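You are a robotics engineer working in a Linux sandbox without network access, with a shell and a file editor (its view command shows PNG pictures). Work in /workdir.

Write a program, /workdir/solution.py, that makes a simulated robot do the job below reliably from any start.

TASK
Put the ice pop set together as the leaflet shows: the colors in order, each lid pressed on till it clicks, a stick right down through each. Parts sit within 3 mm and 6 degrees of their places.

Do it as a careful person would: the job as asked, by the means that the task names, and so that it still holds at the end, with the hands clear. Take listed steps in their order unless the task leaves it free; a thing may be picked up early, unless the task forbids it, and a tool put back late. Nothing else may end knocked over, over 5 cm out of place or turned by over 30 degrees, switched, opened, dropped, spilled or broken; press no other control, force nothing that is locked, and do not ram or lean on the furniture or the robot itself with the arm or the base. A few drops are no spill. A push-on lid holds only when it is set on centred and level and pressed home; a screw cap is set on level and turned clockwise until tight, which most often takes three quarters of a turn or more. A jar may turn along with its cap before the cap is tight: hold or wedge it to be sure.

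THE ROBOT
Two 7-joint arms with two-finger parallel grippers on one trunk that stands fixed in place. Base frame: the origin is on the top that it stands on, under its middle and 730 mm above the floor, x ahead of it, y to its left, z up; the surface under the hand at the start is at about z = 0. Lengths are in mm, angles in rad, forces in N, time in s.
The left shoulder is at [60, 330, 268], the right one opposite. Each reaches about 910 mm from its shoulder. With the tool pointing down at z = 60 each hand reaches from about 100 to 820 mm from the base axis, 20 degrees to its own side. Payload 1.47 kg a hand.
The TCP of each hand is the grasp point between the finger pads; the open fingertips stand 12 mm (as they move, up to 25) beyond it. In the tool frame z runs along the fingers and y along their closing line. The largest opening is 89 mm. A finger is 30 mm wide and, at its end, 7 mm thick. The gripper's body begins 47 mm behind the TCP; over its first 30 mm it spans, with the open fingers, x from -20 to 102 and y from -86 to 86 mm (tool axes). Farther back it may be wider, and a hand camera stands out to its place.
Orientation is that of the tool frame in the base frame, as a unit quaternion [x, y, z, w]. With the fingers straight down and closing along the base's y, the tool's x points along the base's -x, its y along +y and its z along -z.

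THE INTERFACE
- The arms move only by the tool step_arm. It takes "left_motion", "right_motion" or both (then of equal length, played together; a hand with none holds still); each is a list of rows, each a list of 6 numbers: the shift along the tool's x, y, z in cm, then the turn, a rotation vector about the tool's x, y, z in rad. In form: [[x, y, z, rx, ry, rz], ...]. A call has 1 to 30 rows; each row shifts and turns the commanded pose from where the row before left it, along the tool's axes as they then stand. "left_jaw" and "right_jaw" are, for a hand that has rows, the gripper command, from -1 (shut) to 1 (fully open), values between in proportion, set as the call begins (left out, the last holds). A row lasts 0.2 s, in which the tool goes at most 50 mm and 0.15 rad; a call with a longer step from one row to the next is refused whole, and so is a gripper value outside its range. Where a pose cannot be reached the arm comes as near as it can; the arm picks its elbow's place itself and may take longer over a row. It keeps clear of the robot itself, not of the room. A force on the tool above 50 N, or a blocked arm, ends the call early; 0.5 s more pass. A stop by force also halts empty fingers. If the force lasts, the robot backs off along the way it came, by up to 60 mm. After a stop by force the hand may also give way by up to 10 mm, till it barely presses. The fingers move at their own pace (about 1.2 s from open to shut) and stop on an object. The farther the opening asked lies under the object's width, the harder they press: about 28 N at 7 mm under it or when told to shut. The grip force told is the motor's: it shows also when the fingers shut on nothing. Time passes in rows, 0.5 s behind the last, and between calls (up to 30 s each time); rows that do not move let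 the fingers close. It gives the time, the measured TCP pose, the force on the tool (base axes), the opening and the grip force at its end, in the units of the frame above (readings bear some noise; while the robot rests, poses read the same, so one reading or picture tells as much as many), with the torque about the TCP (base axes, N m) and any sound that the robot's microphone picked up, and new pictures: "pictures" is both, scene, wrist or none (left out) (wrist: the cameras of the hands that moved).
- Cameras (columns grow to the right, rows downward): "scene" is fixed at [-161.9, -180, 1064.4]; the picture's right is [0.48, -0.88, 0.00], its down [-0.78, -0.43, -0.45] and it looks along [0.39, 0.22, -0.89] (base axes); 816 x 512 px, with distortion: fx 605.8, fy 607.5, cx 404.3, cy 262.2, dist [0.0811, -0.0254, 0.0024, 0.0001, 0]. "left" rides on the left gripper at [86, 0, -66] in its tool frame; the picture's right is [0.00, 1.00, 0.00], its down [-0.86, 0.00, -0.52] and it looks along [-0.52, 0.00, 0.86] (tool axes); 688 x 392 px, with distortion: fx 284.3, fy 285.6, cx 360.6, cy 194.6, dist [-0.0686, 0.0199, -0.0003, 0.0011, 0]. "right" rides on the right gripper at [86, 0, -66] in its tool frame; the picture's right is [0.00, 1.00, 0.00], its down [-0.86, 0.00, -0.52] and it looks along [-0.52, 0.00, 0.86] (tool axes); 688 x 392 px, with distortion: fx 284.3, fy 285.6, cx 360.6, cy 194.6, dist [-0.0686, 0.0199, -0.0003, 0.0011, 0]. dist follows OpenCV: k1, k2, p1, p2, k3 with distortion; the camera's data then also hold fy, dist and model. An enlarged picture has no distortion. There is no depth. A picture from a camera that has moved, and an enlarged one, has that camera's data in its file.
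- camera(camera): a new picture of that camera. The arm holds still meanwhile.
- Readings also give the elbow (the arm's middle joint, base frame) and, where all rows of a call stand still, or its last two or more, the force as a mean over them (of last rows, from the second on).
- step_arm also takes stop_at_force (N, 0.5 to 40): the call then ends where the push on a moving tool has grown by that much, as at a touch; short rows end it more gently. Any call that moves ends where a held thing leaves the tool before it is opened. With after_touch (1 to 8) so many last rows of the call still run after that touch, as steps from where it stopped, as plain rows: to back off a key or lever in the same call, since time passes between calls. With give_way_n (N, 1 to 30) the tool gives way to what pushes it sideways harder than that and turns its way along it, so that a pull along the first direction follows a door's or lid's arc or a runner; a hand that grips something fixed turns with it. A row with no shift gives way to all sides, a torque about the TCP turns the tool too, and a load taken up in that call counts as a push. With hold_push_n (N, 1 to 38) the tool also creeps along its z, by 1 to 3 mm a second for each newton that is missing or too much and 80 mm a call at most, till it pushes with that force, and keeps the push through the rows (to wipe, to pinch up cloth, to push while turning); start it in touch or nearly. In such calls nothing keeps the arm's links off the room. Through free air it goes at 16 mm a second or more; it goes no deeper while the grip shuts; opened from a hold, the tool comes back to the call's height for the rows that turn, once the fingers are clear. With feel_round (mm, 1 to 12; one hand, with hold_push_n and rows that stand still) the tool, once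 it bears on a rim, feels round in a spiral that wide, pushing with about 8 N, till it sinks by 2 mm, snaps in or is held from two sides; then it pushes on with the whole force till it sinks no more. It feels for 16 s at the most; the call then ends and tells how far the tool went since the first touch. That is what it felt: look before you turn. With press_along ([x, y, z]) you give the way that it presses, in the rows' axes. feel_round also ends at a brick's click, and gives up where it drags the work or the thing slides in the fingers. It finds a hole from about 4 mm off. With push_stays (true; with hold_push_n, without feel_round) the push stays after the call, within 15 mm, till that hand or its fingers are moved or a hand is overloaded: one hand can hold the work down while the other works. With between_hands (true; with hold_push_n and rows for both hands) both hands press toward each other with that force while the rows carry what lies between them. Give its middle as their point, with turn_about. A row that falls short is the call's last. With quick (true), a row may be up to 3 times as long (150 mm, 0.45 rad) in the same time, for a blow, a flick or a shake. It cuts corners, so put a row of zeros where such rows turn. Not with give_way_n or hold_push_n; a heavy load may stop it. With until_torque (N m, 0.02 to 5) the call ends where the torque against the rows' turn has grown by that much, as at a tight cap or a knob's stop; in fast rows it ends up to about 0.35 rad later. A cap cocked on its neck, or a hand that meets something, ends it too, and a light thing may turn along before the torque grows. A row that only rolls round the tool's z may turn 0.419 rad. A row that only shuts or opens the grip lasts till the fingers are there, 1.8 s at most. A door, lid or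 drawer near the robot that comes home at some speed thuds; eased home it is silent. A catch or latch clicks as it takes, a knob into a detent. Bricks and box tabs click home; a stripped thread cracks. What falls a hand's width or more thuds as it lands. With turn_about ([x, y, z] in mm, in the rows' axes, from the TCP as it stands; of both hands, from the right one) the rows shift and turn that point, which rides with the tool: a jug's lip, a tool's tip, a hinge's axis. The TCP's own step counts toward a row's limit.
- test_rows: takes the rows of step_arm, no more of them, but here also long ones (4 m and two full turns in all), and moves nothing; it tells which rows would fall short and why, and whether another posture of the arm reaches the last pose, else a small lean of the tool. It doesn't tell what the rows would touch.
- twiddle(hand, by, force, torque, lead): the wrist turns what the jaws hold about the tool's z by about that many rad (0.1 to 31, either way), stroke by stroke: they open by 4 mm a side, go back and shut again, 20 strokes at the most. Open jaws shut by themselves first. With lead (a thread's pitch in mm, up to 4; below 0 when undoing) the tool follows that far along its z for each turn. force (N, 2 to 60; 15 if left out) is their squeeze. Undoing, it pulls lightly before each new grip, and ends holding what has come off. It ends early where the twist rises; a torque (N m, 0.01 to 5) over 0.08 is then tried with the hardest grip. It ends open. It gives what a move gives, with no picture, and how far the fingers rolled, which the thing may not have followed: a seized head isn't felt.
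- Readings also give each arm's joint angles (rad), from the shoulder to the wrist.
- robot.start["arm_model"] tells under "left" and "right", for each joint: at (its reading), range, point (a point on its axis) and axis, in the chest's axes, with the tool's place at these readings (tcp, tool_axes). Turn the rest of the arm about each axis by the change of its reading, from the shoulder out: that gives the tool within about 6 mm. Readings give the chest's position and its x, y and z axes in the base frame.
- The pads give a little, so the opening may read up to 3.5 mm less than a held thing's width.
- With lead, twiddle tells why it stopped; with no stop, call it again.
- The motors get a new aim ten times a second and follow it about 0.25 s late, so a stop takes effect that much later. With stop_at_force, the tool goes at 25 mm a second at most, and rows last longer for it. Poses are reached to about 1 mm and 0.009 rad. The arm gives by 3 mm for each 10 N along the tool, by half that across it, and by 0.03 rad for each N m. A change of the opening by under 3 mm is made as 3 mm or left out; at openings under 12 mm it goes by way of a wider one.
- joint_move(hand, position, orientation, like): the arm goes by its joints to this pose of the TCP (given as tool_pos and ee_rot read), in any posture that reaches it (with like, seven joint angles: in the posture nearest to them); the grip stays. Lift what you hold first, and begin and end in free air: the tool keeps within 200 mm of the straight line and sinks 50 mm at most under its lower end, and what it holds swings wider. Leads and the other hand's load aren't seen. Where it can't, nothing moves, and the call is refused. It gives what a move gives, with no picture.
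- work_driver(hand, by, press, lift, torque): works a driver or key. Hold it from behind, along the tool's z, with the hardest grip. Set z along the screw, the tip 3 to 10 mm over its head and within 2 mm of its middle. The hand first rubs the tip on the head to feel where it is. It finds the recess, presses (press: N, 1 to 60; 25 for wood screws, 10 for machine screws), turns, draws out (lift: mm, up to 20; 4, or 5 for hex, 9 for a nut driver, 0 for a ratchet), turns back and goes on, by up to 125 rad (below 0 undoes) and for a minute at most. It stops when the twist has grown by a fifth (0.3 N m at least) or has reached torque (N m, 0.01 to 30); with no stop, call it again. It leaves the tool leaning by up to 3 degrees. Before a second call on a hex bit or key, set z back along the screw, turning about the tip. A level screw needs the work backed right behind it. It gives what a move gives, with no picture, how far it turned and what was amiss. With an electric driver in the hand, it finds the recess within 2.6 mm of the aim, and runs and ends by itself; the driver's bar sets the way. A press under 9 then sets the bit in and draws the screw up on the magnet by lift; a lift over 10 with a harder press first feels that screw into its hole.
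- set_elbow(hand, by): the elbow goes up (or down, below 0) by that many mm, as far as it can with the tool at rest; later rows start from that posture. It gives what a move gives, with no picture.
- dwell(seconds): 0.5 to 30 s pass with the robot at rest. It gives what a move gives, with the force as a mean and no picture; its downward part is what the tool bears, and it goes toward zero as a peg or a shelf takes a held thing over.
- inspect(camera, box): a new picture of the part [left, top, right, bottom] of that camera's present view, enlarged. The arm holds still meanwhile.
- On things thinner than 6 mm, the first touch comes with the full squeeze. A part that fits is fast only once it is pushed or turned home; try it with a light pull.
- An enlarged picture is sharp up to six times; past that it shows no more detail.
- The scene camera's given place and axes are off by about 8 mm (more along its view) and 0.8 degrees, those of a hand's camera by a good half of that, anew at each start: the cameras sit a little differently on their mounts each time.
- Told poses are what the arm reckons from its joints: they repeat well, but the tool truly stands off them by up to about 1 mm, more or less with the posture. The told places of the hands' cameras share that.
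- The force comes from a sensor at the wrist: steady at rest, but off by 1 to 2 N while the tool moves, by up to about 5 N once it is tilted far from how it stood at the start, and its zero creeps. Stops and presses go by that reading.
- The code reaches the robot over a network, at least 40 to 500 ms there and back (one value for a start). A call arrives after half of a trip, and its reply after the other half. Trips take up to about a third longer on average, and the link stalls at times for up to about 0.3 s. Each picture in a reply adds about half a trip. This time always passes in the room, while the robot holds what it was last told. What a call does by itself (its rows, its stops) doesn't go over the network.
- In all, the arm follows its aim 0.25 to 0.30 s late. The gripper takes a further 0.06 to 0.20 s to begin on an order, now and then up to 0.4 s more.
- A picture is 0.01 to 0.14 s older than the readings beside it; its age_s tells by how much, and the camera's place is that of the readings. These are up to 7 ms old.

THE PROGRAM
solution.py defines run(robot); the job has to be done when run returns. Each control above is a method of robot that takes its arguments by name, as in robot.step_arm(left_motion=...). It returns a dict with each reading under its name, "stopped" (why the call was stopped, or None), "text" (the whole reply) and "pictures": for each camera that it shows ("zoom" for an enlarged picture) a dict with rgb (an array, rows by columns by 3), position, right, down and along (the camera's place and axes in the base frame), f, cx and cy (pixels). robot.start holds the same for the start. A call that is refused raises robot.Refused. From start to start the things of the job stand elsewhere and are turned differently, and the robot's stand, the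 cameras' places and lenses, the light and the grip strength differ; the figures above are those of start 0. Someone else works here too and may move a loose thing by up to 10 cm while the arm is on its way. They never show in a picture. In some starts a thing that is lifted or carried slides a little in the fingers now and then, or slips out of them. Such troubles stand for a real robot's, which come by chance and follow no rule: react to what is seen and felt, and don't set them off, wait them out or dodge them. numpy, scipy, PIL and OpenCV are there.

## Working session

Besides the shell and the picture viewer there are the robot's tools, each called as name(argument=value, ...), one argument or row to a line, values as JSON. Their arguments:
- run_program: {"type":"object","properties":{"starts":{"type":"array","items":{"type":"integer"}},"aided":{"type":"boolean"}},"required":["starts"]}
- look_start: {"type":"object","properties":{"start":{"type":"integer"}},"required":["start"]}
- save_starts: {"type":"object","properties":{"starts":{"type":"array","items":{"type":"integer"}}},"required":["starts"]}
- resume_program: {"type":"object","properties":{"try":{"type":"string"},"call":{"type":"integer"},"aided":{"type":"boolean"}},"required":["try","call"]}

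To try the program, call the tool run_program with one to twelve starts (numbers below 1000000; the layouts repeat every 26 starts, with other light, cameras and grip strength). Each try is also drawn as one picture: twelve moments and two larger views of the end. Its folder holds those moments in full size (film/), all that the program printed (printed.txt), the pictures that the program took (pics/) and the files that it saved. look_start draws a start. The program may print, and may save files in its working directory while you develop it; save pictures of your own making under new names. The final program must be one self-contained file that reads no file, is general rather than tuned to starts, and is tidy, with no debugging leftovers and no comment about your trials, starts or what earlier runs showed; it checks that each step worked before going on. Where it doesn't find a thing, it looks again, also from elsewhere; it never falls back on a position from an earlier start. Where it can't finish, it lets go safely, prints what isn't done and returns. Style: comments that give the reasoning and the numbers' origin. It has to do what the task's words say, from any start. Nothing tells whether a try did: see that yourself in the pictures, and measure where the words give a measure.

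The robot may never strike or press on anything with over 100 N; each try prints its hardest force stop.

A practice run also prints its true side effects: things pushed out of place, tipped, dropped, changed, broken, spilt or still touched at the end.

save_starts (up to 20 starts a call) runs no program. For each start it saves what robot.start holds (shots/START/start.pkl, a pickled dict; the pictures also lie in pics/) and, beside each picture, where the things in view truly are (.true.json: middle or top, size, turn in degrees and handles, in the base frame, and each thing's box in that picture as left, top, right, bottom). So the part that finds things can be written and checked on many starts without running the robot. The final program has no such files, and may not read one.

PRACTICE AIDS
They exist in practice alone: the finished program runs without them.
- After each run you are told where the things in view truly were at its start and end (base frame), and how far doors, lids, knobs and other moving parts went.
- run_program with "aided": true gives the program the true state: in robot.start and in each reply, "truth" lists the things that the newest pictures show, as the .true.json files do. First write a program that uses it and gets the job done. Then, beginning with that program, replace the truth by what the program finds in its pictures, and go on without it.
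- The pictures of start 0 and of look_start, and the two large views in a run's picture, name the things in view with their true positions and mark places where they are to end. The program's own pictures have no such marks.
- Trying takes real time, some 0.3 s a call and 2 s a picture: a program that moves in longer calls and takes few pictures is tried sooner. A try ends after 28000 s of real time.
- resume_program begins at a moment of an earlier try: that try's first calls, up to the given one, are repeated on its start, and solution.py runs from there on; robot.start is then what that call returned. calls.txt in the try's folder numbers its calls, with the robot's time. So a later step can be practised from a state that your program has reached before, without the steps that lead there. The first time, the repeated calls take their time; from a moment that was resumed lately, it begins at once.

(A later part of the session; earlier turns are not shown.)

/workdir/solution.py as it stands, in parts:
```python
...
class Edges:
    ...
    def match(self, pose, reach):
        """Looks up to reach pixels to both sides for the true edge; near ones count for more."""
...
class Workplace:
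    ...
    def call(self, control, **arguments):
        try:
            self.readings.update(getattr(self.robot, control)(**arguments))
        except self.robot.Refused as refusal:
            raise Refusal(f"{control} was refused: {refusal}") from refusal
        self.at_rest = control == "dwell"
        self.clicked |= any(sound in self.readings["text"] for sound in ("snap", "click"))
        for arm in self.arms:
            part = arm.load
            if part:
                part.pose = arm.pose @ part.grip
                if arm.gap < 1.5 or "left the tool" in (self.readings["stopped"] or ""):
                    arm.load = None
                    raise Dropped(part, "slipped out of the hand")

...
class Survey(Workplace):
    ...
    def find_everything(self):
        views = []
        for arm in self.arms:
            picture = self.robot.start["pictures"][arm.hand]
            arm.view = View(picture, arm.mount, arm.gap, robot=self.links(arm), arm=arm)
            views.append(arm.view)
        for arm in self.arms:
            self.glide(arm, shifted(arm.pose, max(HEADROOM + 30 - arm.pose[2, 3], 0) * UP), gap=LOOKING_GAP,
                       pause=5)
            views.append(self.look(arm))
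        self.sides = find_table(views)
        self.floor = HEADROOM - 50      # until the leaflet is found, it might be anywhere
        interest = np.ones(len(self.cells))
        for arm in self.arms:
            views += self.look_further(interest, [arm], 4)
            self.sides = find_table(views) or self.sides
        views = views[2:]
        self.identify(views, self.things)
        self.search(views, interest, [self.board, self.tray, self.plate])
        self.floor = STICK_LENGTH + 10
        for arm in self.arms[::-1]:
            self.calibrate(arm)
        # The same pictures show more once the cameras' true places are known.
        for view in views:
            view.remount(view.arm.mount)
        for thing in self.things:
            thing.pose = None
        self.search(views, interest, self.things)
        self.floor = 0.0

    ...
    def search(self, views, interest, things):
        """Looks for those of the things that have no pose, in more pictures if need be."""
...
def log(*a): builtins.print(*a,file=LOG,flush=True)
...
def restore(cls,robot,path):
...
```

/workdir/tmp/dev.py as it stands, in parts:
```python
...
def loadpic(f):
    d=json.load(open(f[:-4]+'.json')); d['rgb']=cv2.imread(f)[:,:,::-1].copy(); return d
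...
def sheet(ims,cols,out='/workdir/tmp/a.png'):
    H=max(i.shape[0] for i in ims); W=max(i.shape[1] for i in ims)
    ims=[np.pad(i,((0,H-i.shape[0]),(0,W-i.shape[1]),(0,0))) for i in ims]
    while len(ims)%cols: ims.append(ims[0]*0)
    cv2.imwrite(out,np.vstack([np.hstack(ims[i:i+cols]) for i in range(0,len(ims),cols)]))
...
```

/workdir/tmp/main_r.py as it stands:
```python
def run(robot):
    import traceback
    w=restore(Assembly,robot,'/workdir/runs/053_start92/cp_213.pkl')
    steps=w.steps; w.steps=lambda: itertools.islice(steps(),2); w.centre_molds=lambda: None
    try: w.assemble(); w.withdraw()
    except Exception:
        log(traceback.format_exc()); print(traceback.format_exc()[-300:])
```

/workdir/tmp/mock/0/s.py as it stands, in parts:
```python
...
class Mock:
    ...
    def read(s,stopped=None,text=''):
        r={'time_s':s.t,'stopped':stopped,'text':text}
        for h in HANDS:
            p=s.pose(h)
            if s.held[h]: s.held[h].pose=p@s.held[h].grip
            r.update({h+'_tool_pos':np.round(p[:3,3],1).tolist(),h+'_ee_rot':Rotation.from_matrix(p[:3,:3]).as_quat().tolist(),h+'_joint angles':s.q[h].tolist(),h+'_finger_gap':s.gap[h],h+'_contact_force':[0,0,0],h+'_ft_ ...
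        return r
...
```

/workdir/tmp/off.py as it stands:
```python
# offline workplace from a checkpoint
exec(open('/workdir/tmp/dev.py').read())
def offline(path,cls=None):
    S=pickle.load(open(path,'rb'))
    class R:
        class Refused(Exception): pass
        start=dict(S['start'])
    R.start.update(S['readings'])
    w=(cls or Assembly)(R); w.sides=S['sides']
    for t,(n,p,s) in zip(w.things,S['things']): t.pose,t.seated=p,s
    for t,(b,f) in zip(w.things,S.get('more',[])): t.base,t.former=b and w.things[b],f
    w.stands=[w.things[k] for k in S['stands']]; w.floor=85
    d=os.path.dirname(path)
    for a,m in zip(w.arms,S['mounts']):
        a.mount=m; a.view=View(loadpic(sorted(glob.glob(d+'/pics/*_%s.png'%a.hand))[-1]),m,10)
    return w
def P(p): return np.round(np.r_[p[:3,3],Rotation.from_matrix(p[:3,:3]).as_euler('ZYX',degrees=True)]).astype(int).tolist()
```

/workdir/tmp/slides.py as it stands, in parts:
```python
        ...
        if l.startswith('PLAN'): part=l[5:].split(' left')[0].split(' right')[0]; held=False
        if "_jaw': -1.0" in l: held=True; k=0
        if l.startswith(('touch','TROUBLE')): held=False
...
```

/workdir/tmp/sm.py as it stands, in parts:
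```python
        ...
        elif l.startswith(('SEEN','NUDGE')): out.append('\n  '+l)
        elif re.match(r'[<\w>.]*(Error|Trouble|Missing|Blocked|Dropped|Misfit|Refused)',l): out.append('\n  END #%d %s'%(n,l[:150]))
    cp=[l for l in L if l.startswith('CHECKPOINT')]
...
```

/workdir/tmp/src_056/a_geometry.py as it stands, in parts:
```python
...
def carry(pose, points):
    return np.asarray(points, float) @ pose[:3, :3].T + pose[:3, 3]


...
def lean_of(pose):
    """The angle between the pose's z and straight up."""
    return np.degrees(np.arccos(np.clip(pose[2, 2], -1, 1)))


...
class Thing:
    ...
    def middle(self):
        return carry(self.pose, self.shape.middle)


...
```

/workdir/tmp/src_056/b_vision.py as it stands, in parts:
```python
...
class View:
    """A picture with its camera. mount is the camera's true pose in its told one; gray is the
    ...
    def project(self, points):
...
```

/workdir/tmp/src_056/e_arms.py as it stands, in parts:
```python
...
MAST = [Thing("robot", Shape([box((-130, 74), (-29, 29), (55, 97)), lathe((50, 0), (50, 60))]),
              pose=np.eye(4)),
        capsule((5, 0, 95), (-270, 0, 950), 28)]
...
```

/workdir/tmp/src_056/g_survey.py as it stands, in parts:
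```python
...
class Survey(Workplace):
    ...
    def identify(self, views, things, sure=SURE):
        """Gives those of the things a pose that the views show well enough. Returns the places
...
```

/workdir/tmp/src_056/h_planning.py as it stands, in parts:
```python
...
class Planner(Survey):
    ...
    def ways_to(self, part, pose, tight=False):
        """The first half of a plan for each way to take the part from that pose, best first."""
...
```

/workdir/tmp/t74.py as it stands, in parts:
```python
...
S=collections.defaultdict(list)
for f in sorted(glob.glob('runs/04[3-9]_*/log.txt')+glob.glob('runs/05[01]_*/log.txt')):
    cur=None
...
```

```bash
cd /workdir && python tmp/sm.py 059; ls runs/058_start107/pics | tail -24; ls runs/058_start108/pics | tail -40
```

```text
059_start107:  cal:plate 4 1.00 cal:plate 4 0.99 survey#69 a< a< rP> rM<-23 oM<15 yM> gM>-30 pM> rL> oL> yL> gL< pL> i> i> i> i> i>
  SEEN right [-0.22, 1.01] [-0.02, 0.42] [1.34, 0.89] [2.55, -1.38] [2.09, 0.47] [3.0, 3.72, 4.0, 4.0, 3.91]
  NUDGE green lid right [-0.71, 2.53, 0.0] left [0.21, 0.28, -0.0] force [0.3, 0.1, 0.3]
  NUDGE purple lid right [-1.63, 1.06, 0.0] left [0.04, 0.34, -0.3] force [0.6, 0.1, 0.2]
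  SEEN right [-0.16, 0.95] [0.15, 0.45] [1.34, 0.86] [-0.17, -0.3] [0.0, -0.47] [4.0, 3.8, 4.0, 3.82, 3.99]
   t 1124.4 cpu 96
059_start108:  cal:plate 4 0.93 cal:plate 4 0.95 survey#62 a< a< rP> rM<-23 oM> yM<-15 gM< pM< rL> oL<-30~ oL< yL< gL> pL> i< i> i> i> i>
  SEEN right [-0.08, 1.07] [0.18, -0.45] [0.28, -1.62] [1.02, -1.27] [1.24, -1.29] [3.96, 3.71, 3.9, 4.0, 4.0]
  NUDGE purple lid right [1.42, 1.09, 0.0] left [0.06, 0.32, -0.1] force [0.0, 0.6, 0.2]
  SEEN right [-0.11, 1.07] [0.17, -0.54] [0.27, -1.66] [1.01, -1.39] [0.1, 0.61] [4.0, 3.83, 3.87, 4.0, 3.94]
  NUDGE green lid right [1.49, 0.85, 0.0] left [-0.15, -0.22, -0.3] force [-0.1, 0.7, 0.0]
  SEEN right [-0.07, 1.02] [0.15, -0.49] [0.25, -1.68] [-0.02, 0.06] [0.18, 0.64] [3.88, 3.79, 3.87, 4.0, 3.94]
  NUDGE yellow lid right [1.7, 0.06, -0.0] left [-0.68, -0.05, 0.3] force [0.0, 0.8, -0.3]
  SEEN right [0.08, 1.05] [0.21, -0.52] [-0.3, 1.01] [0.05, 0.04] [0.11, 0.57] [4.0, 3.77, 3.85, 3.91, 3.93]
  low: id stand 0.48/0.34
   t 1252.4 cpu 95
403_zoom.json
403_zoom.png
412_zoom.json
412_zoom.png
421_zoom.json
421_zoom.png
426_zoom.json
426_zoom.png
433_zoom.json
433_zoom.png
436_zoom.json
436_zoom.png
444_zoom.json
444_zoom.png
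450_zoom.json
450_zoom.png
455_zoom.json
455_zoom.png
464_right.json
464_right.png
472_left.json
472_left.png
476_left.json
476_left.png
887_zoom.json
887_zoom.png
893_zoom.json
893_zoom.png
897_zoom.json
897_zoom.png
906_zoom.json
906_zoom.png
910_zoom.json
910_zoom.png
914_zoom.json
914_zoom.png
929_left.json
929_left.png
937_right.json
937_right.png
945_left.json
945_left.png
949_left.json
949_left.png
953_left.json
953_left.png
957_zoom.json
957_zoom.png
960_zoom.json
960_zoom.png
963_zoom.json
963_zoom.png
966_zoom.json
966_zoom.png
974_zoom.json
974_zoom.png
979_zoom.json
979_zoom.png
985_zoom.json
985_zoom.png
988_zoom.json
988_zoom.png
998_zoom.json
998_zoom.png
```

```bash
cd /workdir && python - <<'E'
import cv2,numpy as np
d='runs/058_start107/pics/'
ims=[cv2.imread(d+n+'.png') for n in ['450_zoom','455_zoom','464_right','472_left','476_left']]
ims.append(cv2.imread('runs/058_start107/film/11_806s.png'))
ims=[cv2.resize(i,(688,392)) for i in ims]
cv2.imwrite('tmp/a.png',np.vstack([np.hstack(ims[i:i+2]) for i in (0,2,4)]))
d='runs/058_start108/pics/'
ims=[cv2.imread(d+n+'.png') for n in ['906_zoom','910_zoom','914_zoom','957_zoom','960_zoom','963_zoom','966_zoom','945_left']]
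ims=[cv2.resize(i,(688,392)) for i in ims]
cv2.imwrite('tmp/b.png',np.vstack([np.hstack(ims[i:i+2]) for i in (0,2,4,6)]))
E
sed -n 840,945p runs/058_start108/calls.txt | awk '{printf "%s:%s:%s  ", $1,$2,$4}'; cat runs/058_start108/printed.txt
```

```text
840:1457.8:dwell  841:1458.1:inspect  842:1459.8:joint_move  843:1460.1:test_rows  844:1461.7:step_arm  845:1467.2:step_arm  846:1468.8:step_arm  847:1470.3:step_arm  848:1472.3:step_arm  849:1472.7:inspect  850:1474.4:step_arm  851:1477.0:joint_move  852:1478.3:dwell  853:1478.6:inspect  854:1480.7:joint_move  855:1481.0:test_rows  856:1482.6:step_arm  857:1482.9:inspect  858:1485.3:step_arm  859:1487.2:step_arm  860:1489.8:step_arm  861:1491.9:joint_move  862:1493.3:step_arm  863:1494.8:step_arm  864:1497.2:joint_move  865:1500.1:joint_move  866:1502.8:joint_move  867:1504.8:joint_move  868:1506.9:joint_move  869:1508.7:joint_move  870:1509.9:step_arm  871:1511.2:dwell  872:1511.4:camera  873:1514.0:joint_move  874:1516.2:joint_move  875:1518.4:joint_move  876:1521.3:joint_move  877:1524.1:joint_move  878:1526.1:joint_move  879:1527.4:dwell  880:1527.7:camera  881:1530.2:joint_move  882:1533.0:joint_move  883:1535.1:joint_move  884:1537.1:joint_move  885:1538.9:joint_move  886:1540.8:joint_move  887:1542.0:dwell  888:1542.3:camera  889:1547.9:joint_move  890:1549.2:dwell  891:1549.5:camera  892:1551.8:joint_move  893:1553.9:joint_move  894:1555.2:dwell  895:1555.5:camera  896:1561.8:joint_move  897:1564.3:joint_move  898:1565.6:dwell  899:1565.9:inspect  900:1569.3:joint_move  901:1570.6:dwell  902:1571.0:inspect  903:1574.1:joint_move  904:1575.3:dwell  905:1575.6:inspect  906:1578.9:joint_move  907:1580.2:dwell  908:1580.5:inspect  909:1586.9:step_arm  910:1590.1:joint_move  911:1592.8:joint_move  912:1595.5:joint_move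  913:1597.4:joint_move  914:1600.0:joint_move  915:1601.3:dwell  916:1601.6:inspect  917:1603.8:joint_move  918:1604.1:test_rows  919:1605.7:step_arm  920:1607.1:step_arm  921:1607.4:inspect  922:1609.9:step_arm  923:1611.8:step_arm  924:1614.4:step_arm  925:1616.1:joint_move  926:1617.4:dwell  927:1617.7:inspect  928:1619.3:joint_move  929:1620.5:dwell  930:1620.8:inspect  931:1622.3:joint_move  932:1622.5:test_rows  933:1624.2:step_arm  934:1625.6:step_arm  935:1631.1:step_arm  936:1632.6:step_arm  937:1634.2:step_arm  938:1636.4:step_arm  939:1636.7:inspect  940:1641.2:joint_move  941:1643.9:joint_move  942:1646.7:joint_move  Not finished: no hand can take the stick to its place.
Not in place: stick
```

View /workdir/tmp/a.png

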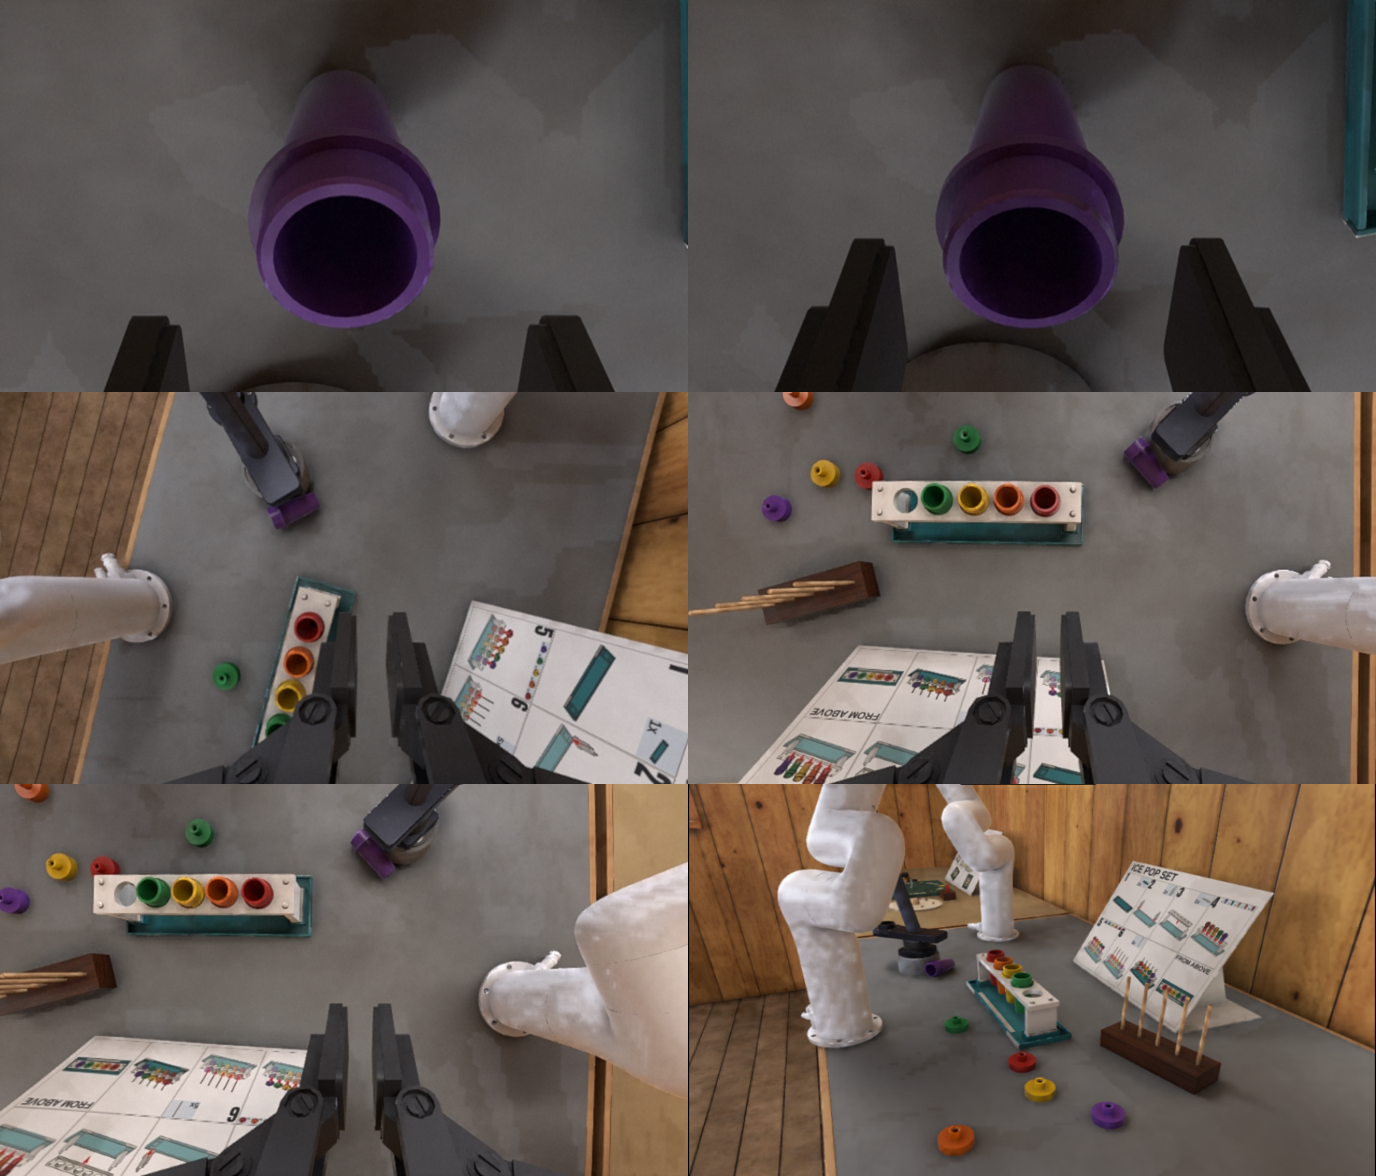

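View /workdir/tmp/b.png

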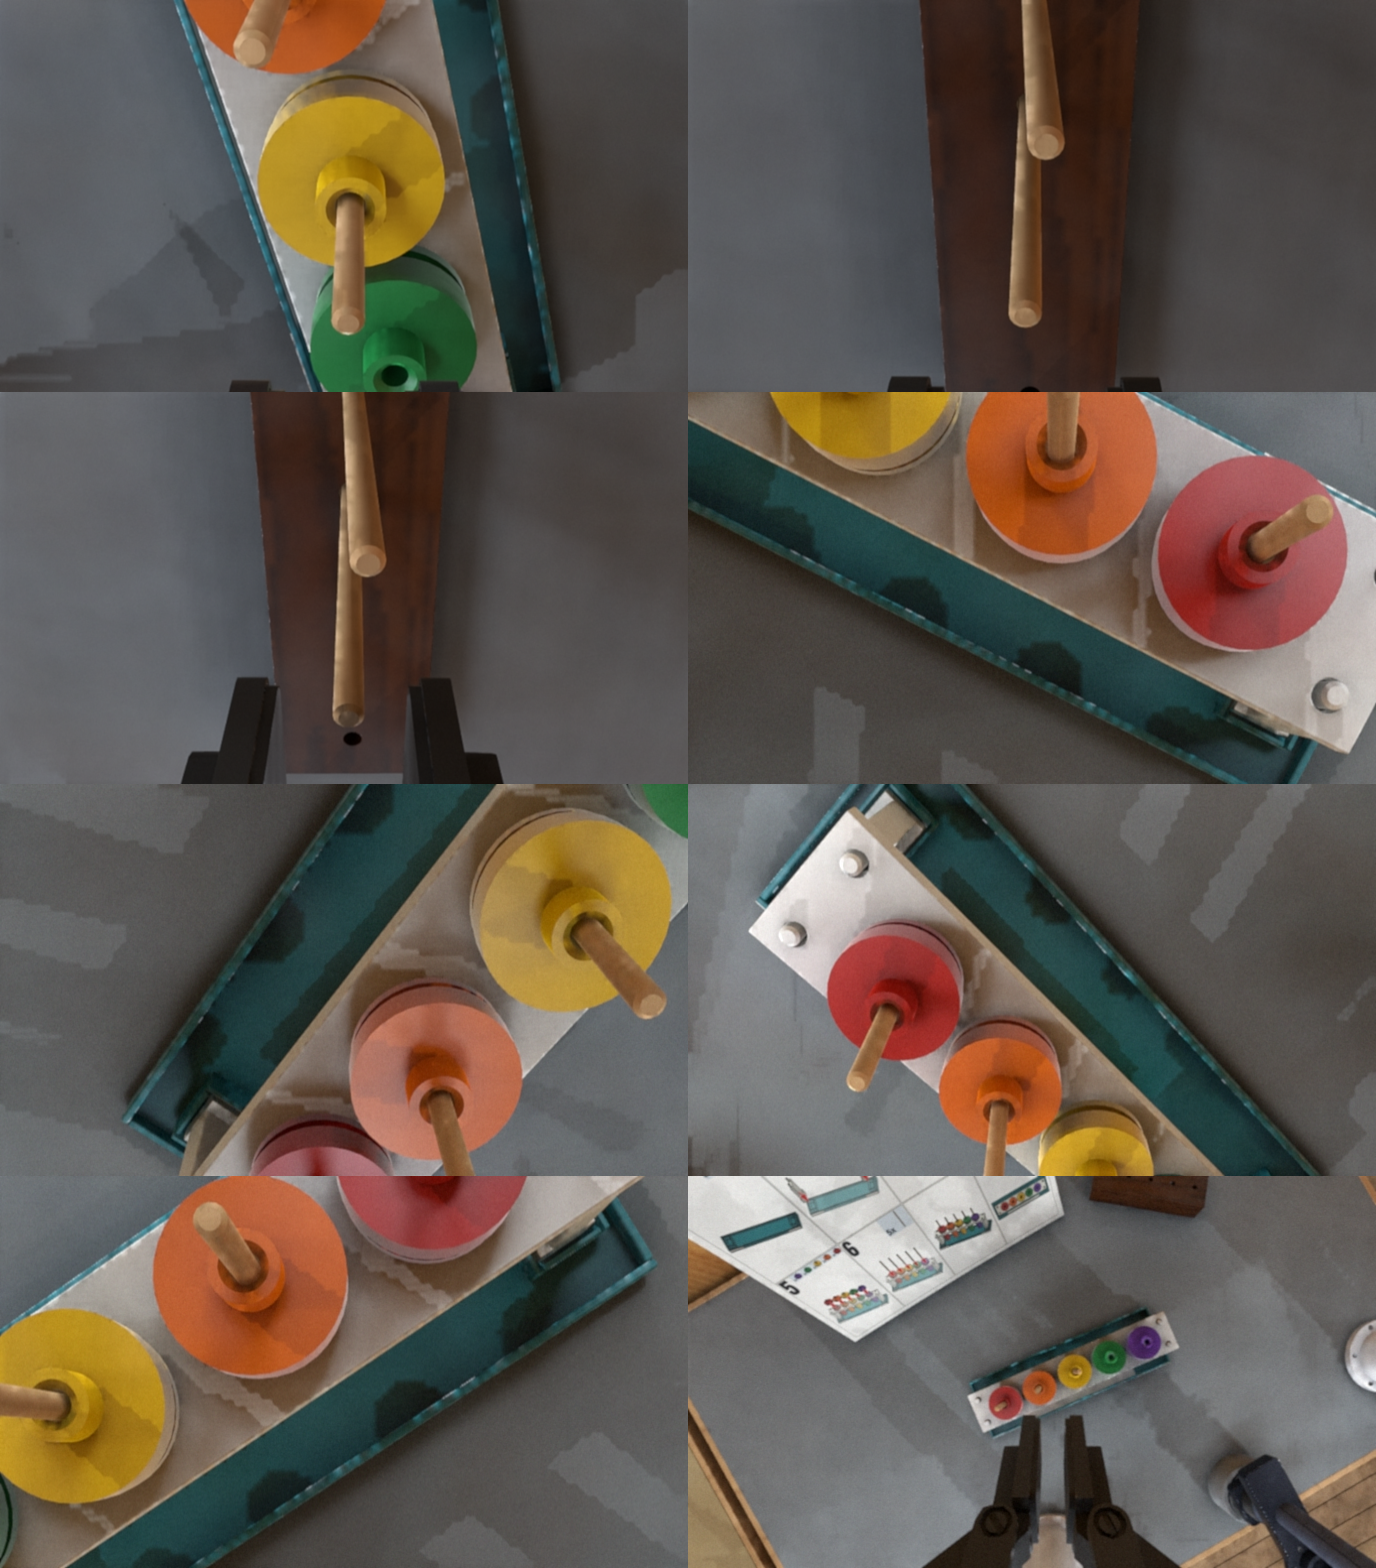

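```bash
cd /workdir && ls runs | sed 's/_start.*//' | uniq -c | tr '\n' ' '; echo; python - <<'E'
import glob,re
tot=0
for d in sorted(glob.glob('runs/*')):
    try: L=open(d+'/log.txt').read().split('\n')
    except: continue
    src=open(d+'/solution.py').read()
    if 'inject' in src or 'restore(Assembly' in src or 'islice(steps' in src: continue
    if not any('stick' in l and l.startswith('PLAN') for l in L) and not any('slipped' in l for l in L): continue
    tot+=1
    ev=[]; last=''; since=0; lastpos=''
    for k,l in enumerate(L):
        if l.startswith('PLAN'): since=k
        if l.startswith('TROUBLE') and 'slipped' in l:
            calls=[x for x in L[since:k] if x.startswith('   #')]
            shut=[i for i,x in enumerate(calls) if "_jaw': -1.0" in x]
            m=re.search(r'(step_|joint) \w (\[.*?\])',calls[-1])
            nxt=[x for x in L[k:k+200] if x.startswith('identify')]
            ev.append('%s +%s %s %s'%(l[12:].replace(' slipped out of the hand',''),len(calls)-1-shut[-1] if shut else '?',m.group(1) if m else '',re.sub(r'\.\d','',m.group(2)) if m else ''))
    end=[l for l in L if re.match(r'[<\w>.]*(Error|Trouble|Missing|Blocked|Dropped|Misfit|Refused)',l)]
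    if ev: print(d[5:],'; '.join(ev),'| END' if end else '')
print(tot)
E
cat tmp/main_drop.py
```

```text
      1 002       1 004       1 005       1 006       1 007       1 008       1 009       1 010       2 011       3 012       1 013       1 014       1 015       1 016       1 017       1 018       1 019       1 020       1 021       1 022       1 023       1 024       1 025       4 026       4 027       1 028       6 029       6 030       1 031       1 032       6 033       1 034       6 035       6 036       6 037       8 039       6 040       1 041       1 042       1 043       1 044       6 045       1 046      12 047      10 048      10 049      10 050      10 051       6 052       5 053       1 054       1 055       1 056       4 057       9 058       2 059 
027_start4 lace the stick +3 joint [299, 103, 284]; stick +3 joint [299, 103, 284] | END
030_start13 red mold +1 step_ [378, 210, 158]; yellow lid +6 step_ [289, -269, 59] 
033_start17 rack plate +3 joint [367, 50, 143] | END
035_start17 stand +11 step_ [316, -160, 154] 
036_start12 purple lid +3 joint [481, -265, 177] 
037_start0 rack plate +1 step_ [405, -0, 112]; green lid +1 step_ [249, -189, 137] 
037_start17 rack plate +2 joint [365, 53, 144]; orange lid +5 joint [324, -296, 143] 
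039_start32 stand +2 joint [119, -131, 186] | END
047_start63 stand +9 step_ [258, -185, 110] 
048_start67 stand +2 joint [208, -46, 172] | END
048_start69 purple mold +1 step_ [161, 179, 194]; green lid +1 step_ [177, -226, 106] 
049_start74 red mold +1 step_ [264, 529, 191]; yellow lid +1 step_ [271, -202, 138] 
049_start75 yellow mold +1 step_ [182, 161, 156] 
049_start78 green lid +1 step_ [250, -187, 134] 
050_start89 green lid +2 joint [338, -102, 188] 
051_start92 stand +2 joint [336, 245, 232] 
051_start95 rack plate +6 joint [236, -77, 144] | END
051_start97 rack plate +1 step_ [434, -122, 123] 
051_start98 stand +2 joint [208, 454, 186]; orange lid +1 step_ [200, -510, 138] 
90
def inject(w,chance,salt):
    R=np.random.default_rng(int(abs(w.readings['left_tool_pos'][0])*10)+int(w.arms[0].view.focal[0]*100)+salt); done=set(); pick=w.pick; tj=w.turn_joints; due={}
    def pick2(part,plan):
        pick(part,plan); due.clear()
        if part not in done and R.uniform()<chance[part.shape]: due[part]=R.integers(0,4); done.add(part)
    def tj2(arm,pose,like):
        if arm.load in due:
            due[arm.load]-=1
            if due[arm.load]<0:
                part=arm.load; due.clear(); mid=arm.joints+R.uniform()*(like-arm.joints); tj(arm,arm.kinematics.forward(mid)[0][0],mid)
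                log('TROUBLE INJECT %d %d %d'%tuple(part.middle))
                w.robot.step_arm(**{arm.hand+'_motion':[[0.]*6]*3,arm.hand+'_jaw':min(2*(arm.gap+9)/WIDEST-1,1)})
                w.glide(arm,gap=0,pause=8)
        return tj(arm,pose,like)
    w.pick,w.turn_joints=pick2,tj2
def run(robot):
    import traceback
    w=Assembly(Spy(robot)); w.dev_start={k:v for k,v in robot.start.items() if k!='pictures'}
    keepv=[]; look=w.look
    def look2(arm):
        v=look(arm); keepv.append((w.robot.n,arm.hand,dict((k,x) for k,x in w.readings.items() if k not in('pictures',)))); return v
    w.look=look2
    try:
        try: w.find_everything()
        finally: pickle.dump(dict(keep=keepv,start=w.dev_start,sides=w.sides,things=[(th.name,th.pose) for th in w.things],mounts=[a.mount for a in w.arms]),open('survey.pkl','wb'))
        checkpoint(w,'survey')
        inject(w,{STAND:.4,PLATE:.4,MOLD:.25,LID:.25,STICK:.35},2)
        w.assemble(); w.withdraw()
    except Exception:
        log(traceback.format_exc()); print(traceback.format_exc()[-150:])
```

```bash
cd /workdir && grep CHECKPOINT runs/059_start107/log.txt | head -12; cat > tmp/c107.py <<'E'
exec(open('/workdir/tmp/off.py').read())
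cps=sorted(glob.glob('/workdir/runs/059_start107/cp_*.pkl'))
for c in cps:
    w=offline(c)
    if w.molds[3].seated and not w.molds[4].seated: break
print(c)
d='/workdir/runs/058_start107/pics/'
views=[View(loadpic(d+n+'.png'),w.arms['right' in n].mount,10,robot=MAST,arm=w.arms['right' in n]) for n in ('464_right','472_left','476_left')]
m=w.molds[4]; m.former,m.pose=m.pose,None
w.identify(views,[m]); print(P(m.pose),m.middle,lean_of(m.pose))
pickle.dump((c,m.pose),open('/workdir/tmp/c107.pkl','wb'))
t=time.time(); print(len(w.ways_to(m,m.pose,tight=True)),time.time()-t)
ims=[]
for v in views:
    im=np.clip(v.rgb*v.gray,0,255).astype(np.uint8)[:,:,::-1].copy()
    c0=v.project(m.middle[None])[0].astype(int)
    big=cv2.resize(im,None,fx=4,fy=4,interpolation=cv2.INTER_CUBIC)
    for t in [m,MAST[0]]:
        for pc in t.shape.pieces:
            h=cv2.convexHull(((v.project(carry(t.pose,pc.corners))+.5)*4).astype(np.int32)); cv2.polylines(big,[h],True,(0,255,0),1)
    y0=max(c0[1]*4-300,0); x0=max(c0[0]*4-250,0)
    ims.append(big[y0:y0+500,x0:x0+500])
sheet(ims,3)
E
python tmp/c107.py
```

```text
CHECKPOINT 69 survey t 150.1 cpu 61
CHECKPOINT 101 stand t 225.0 cpu 65
CHECKPOINT 129 stand t 266.2 cpu 68
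CHECKPOINT 161 rack plate t 312.9 cpu 70
CHECKPOINT 195 red mold t 367.6 cpu 72
CHECKPOINT 225 orange mold t 408.7 cpu 74
CHECKPOINT 257 yellow mold t 461.4 cpu 76
CHECKPOINT 284 green mold t 503.1 cpu 78
CHECKPOINT 312 purple mold t 544.2 cpu 80
CHECKPOINT 354 red lid t 601.7 cpu 81
CHECKPOINT 393 orange lid t 655.5 cpu 82
CHECKPOINT 431 yellow lid t 708.2 cpu 84
/workdir/runs/059_start107/cp_284.pkl
[67, 33, 13, -94, 82, 0] [63.9  -6.65 18.4 ] 82.39999979989327
0 3.7679052352905273
```

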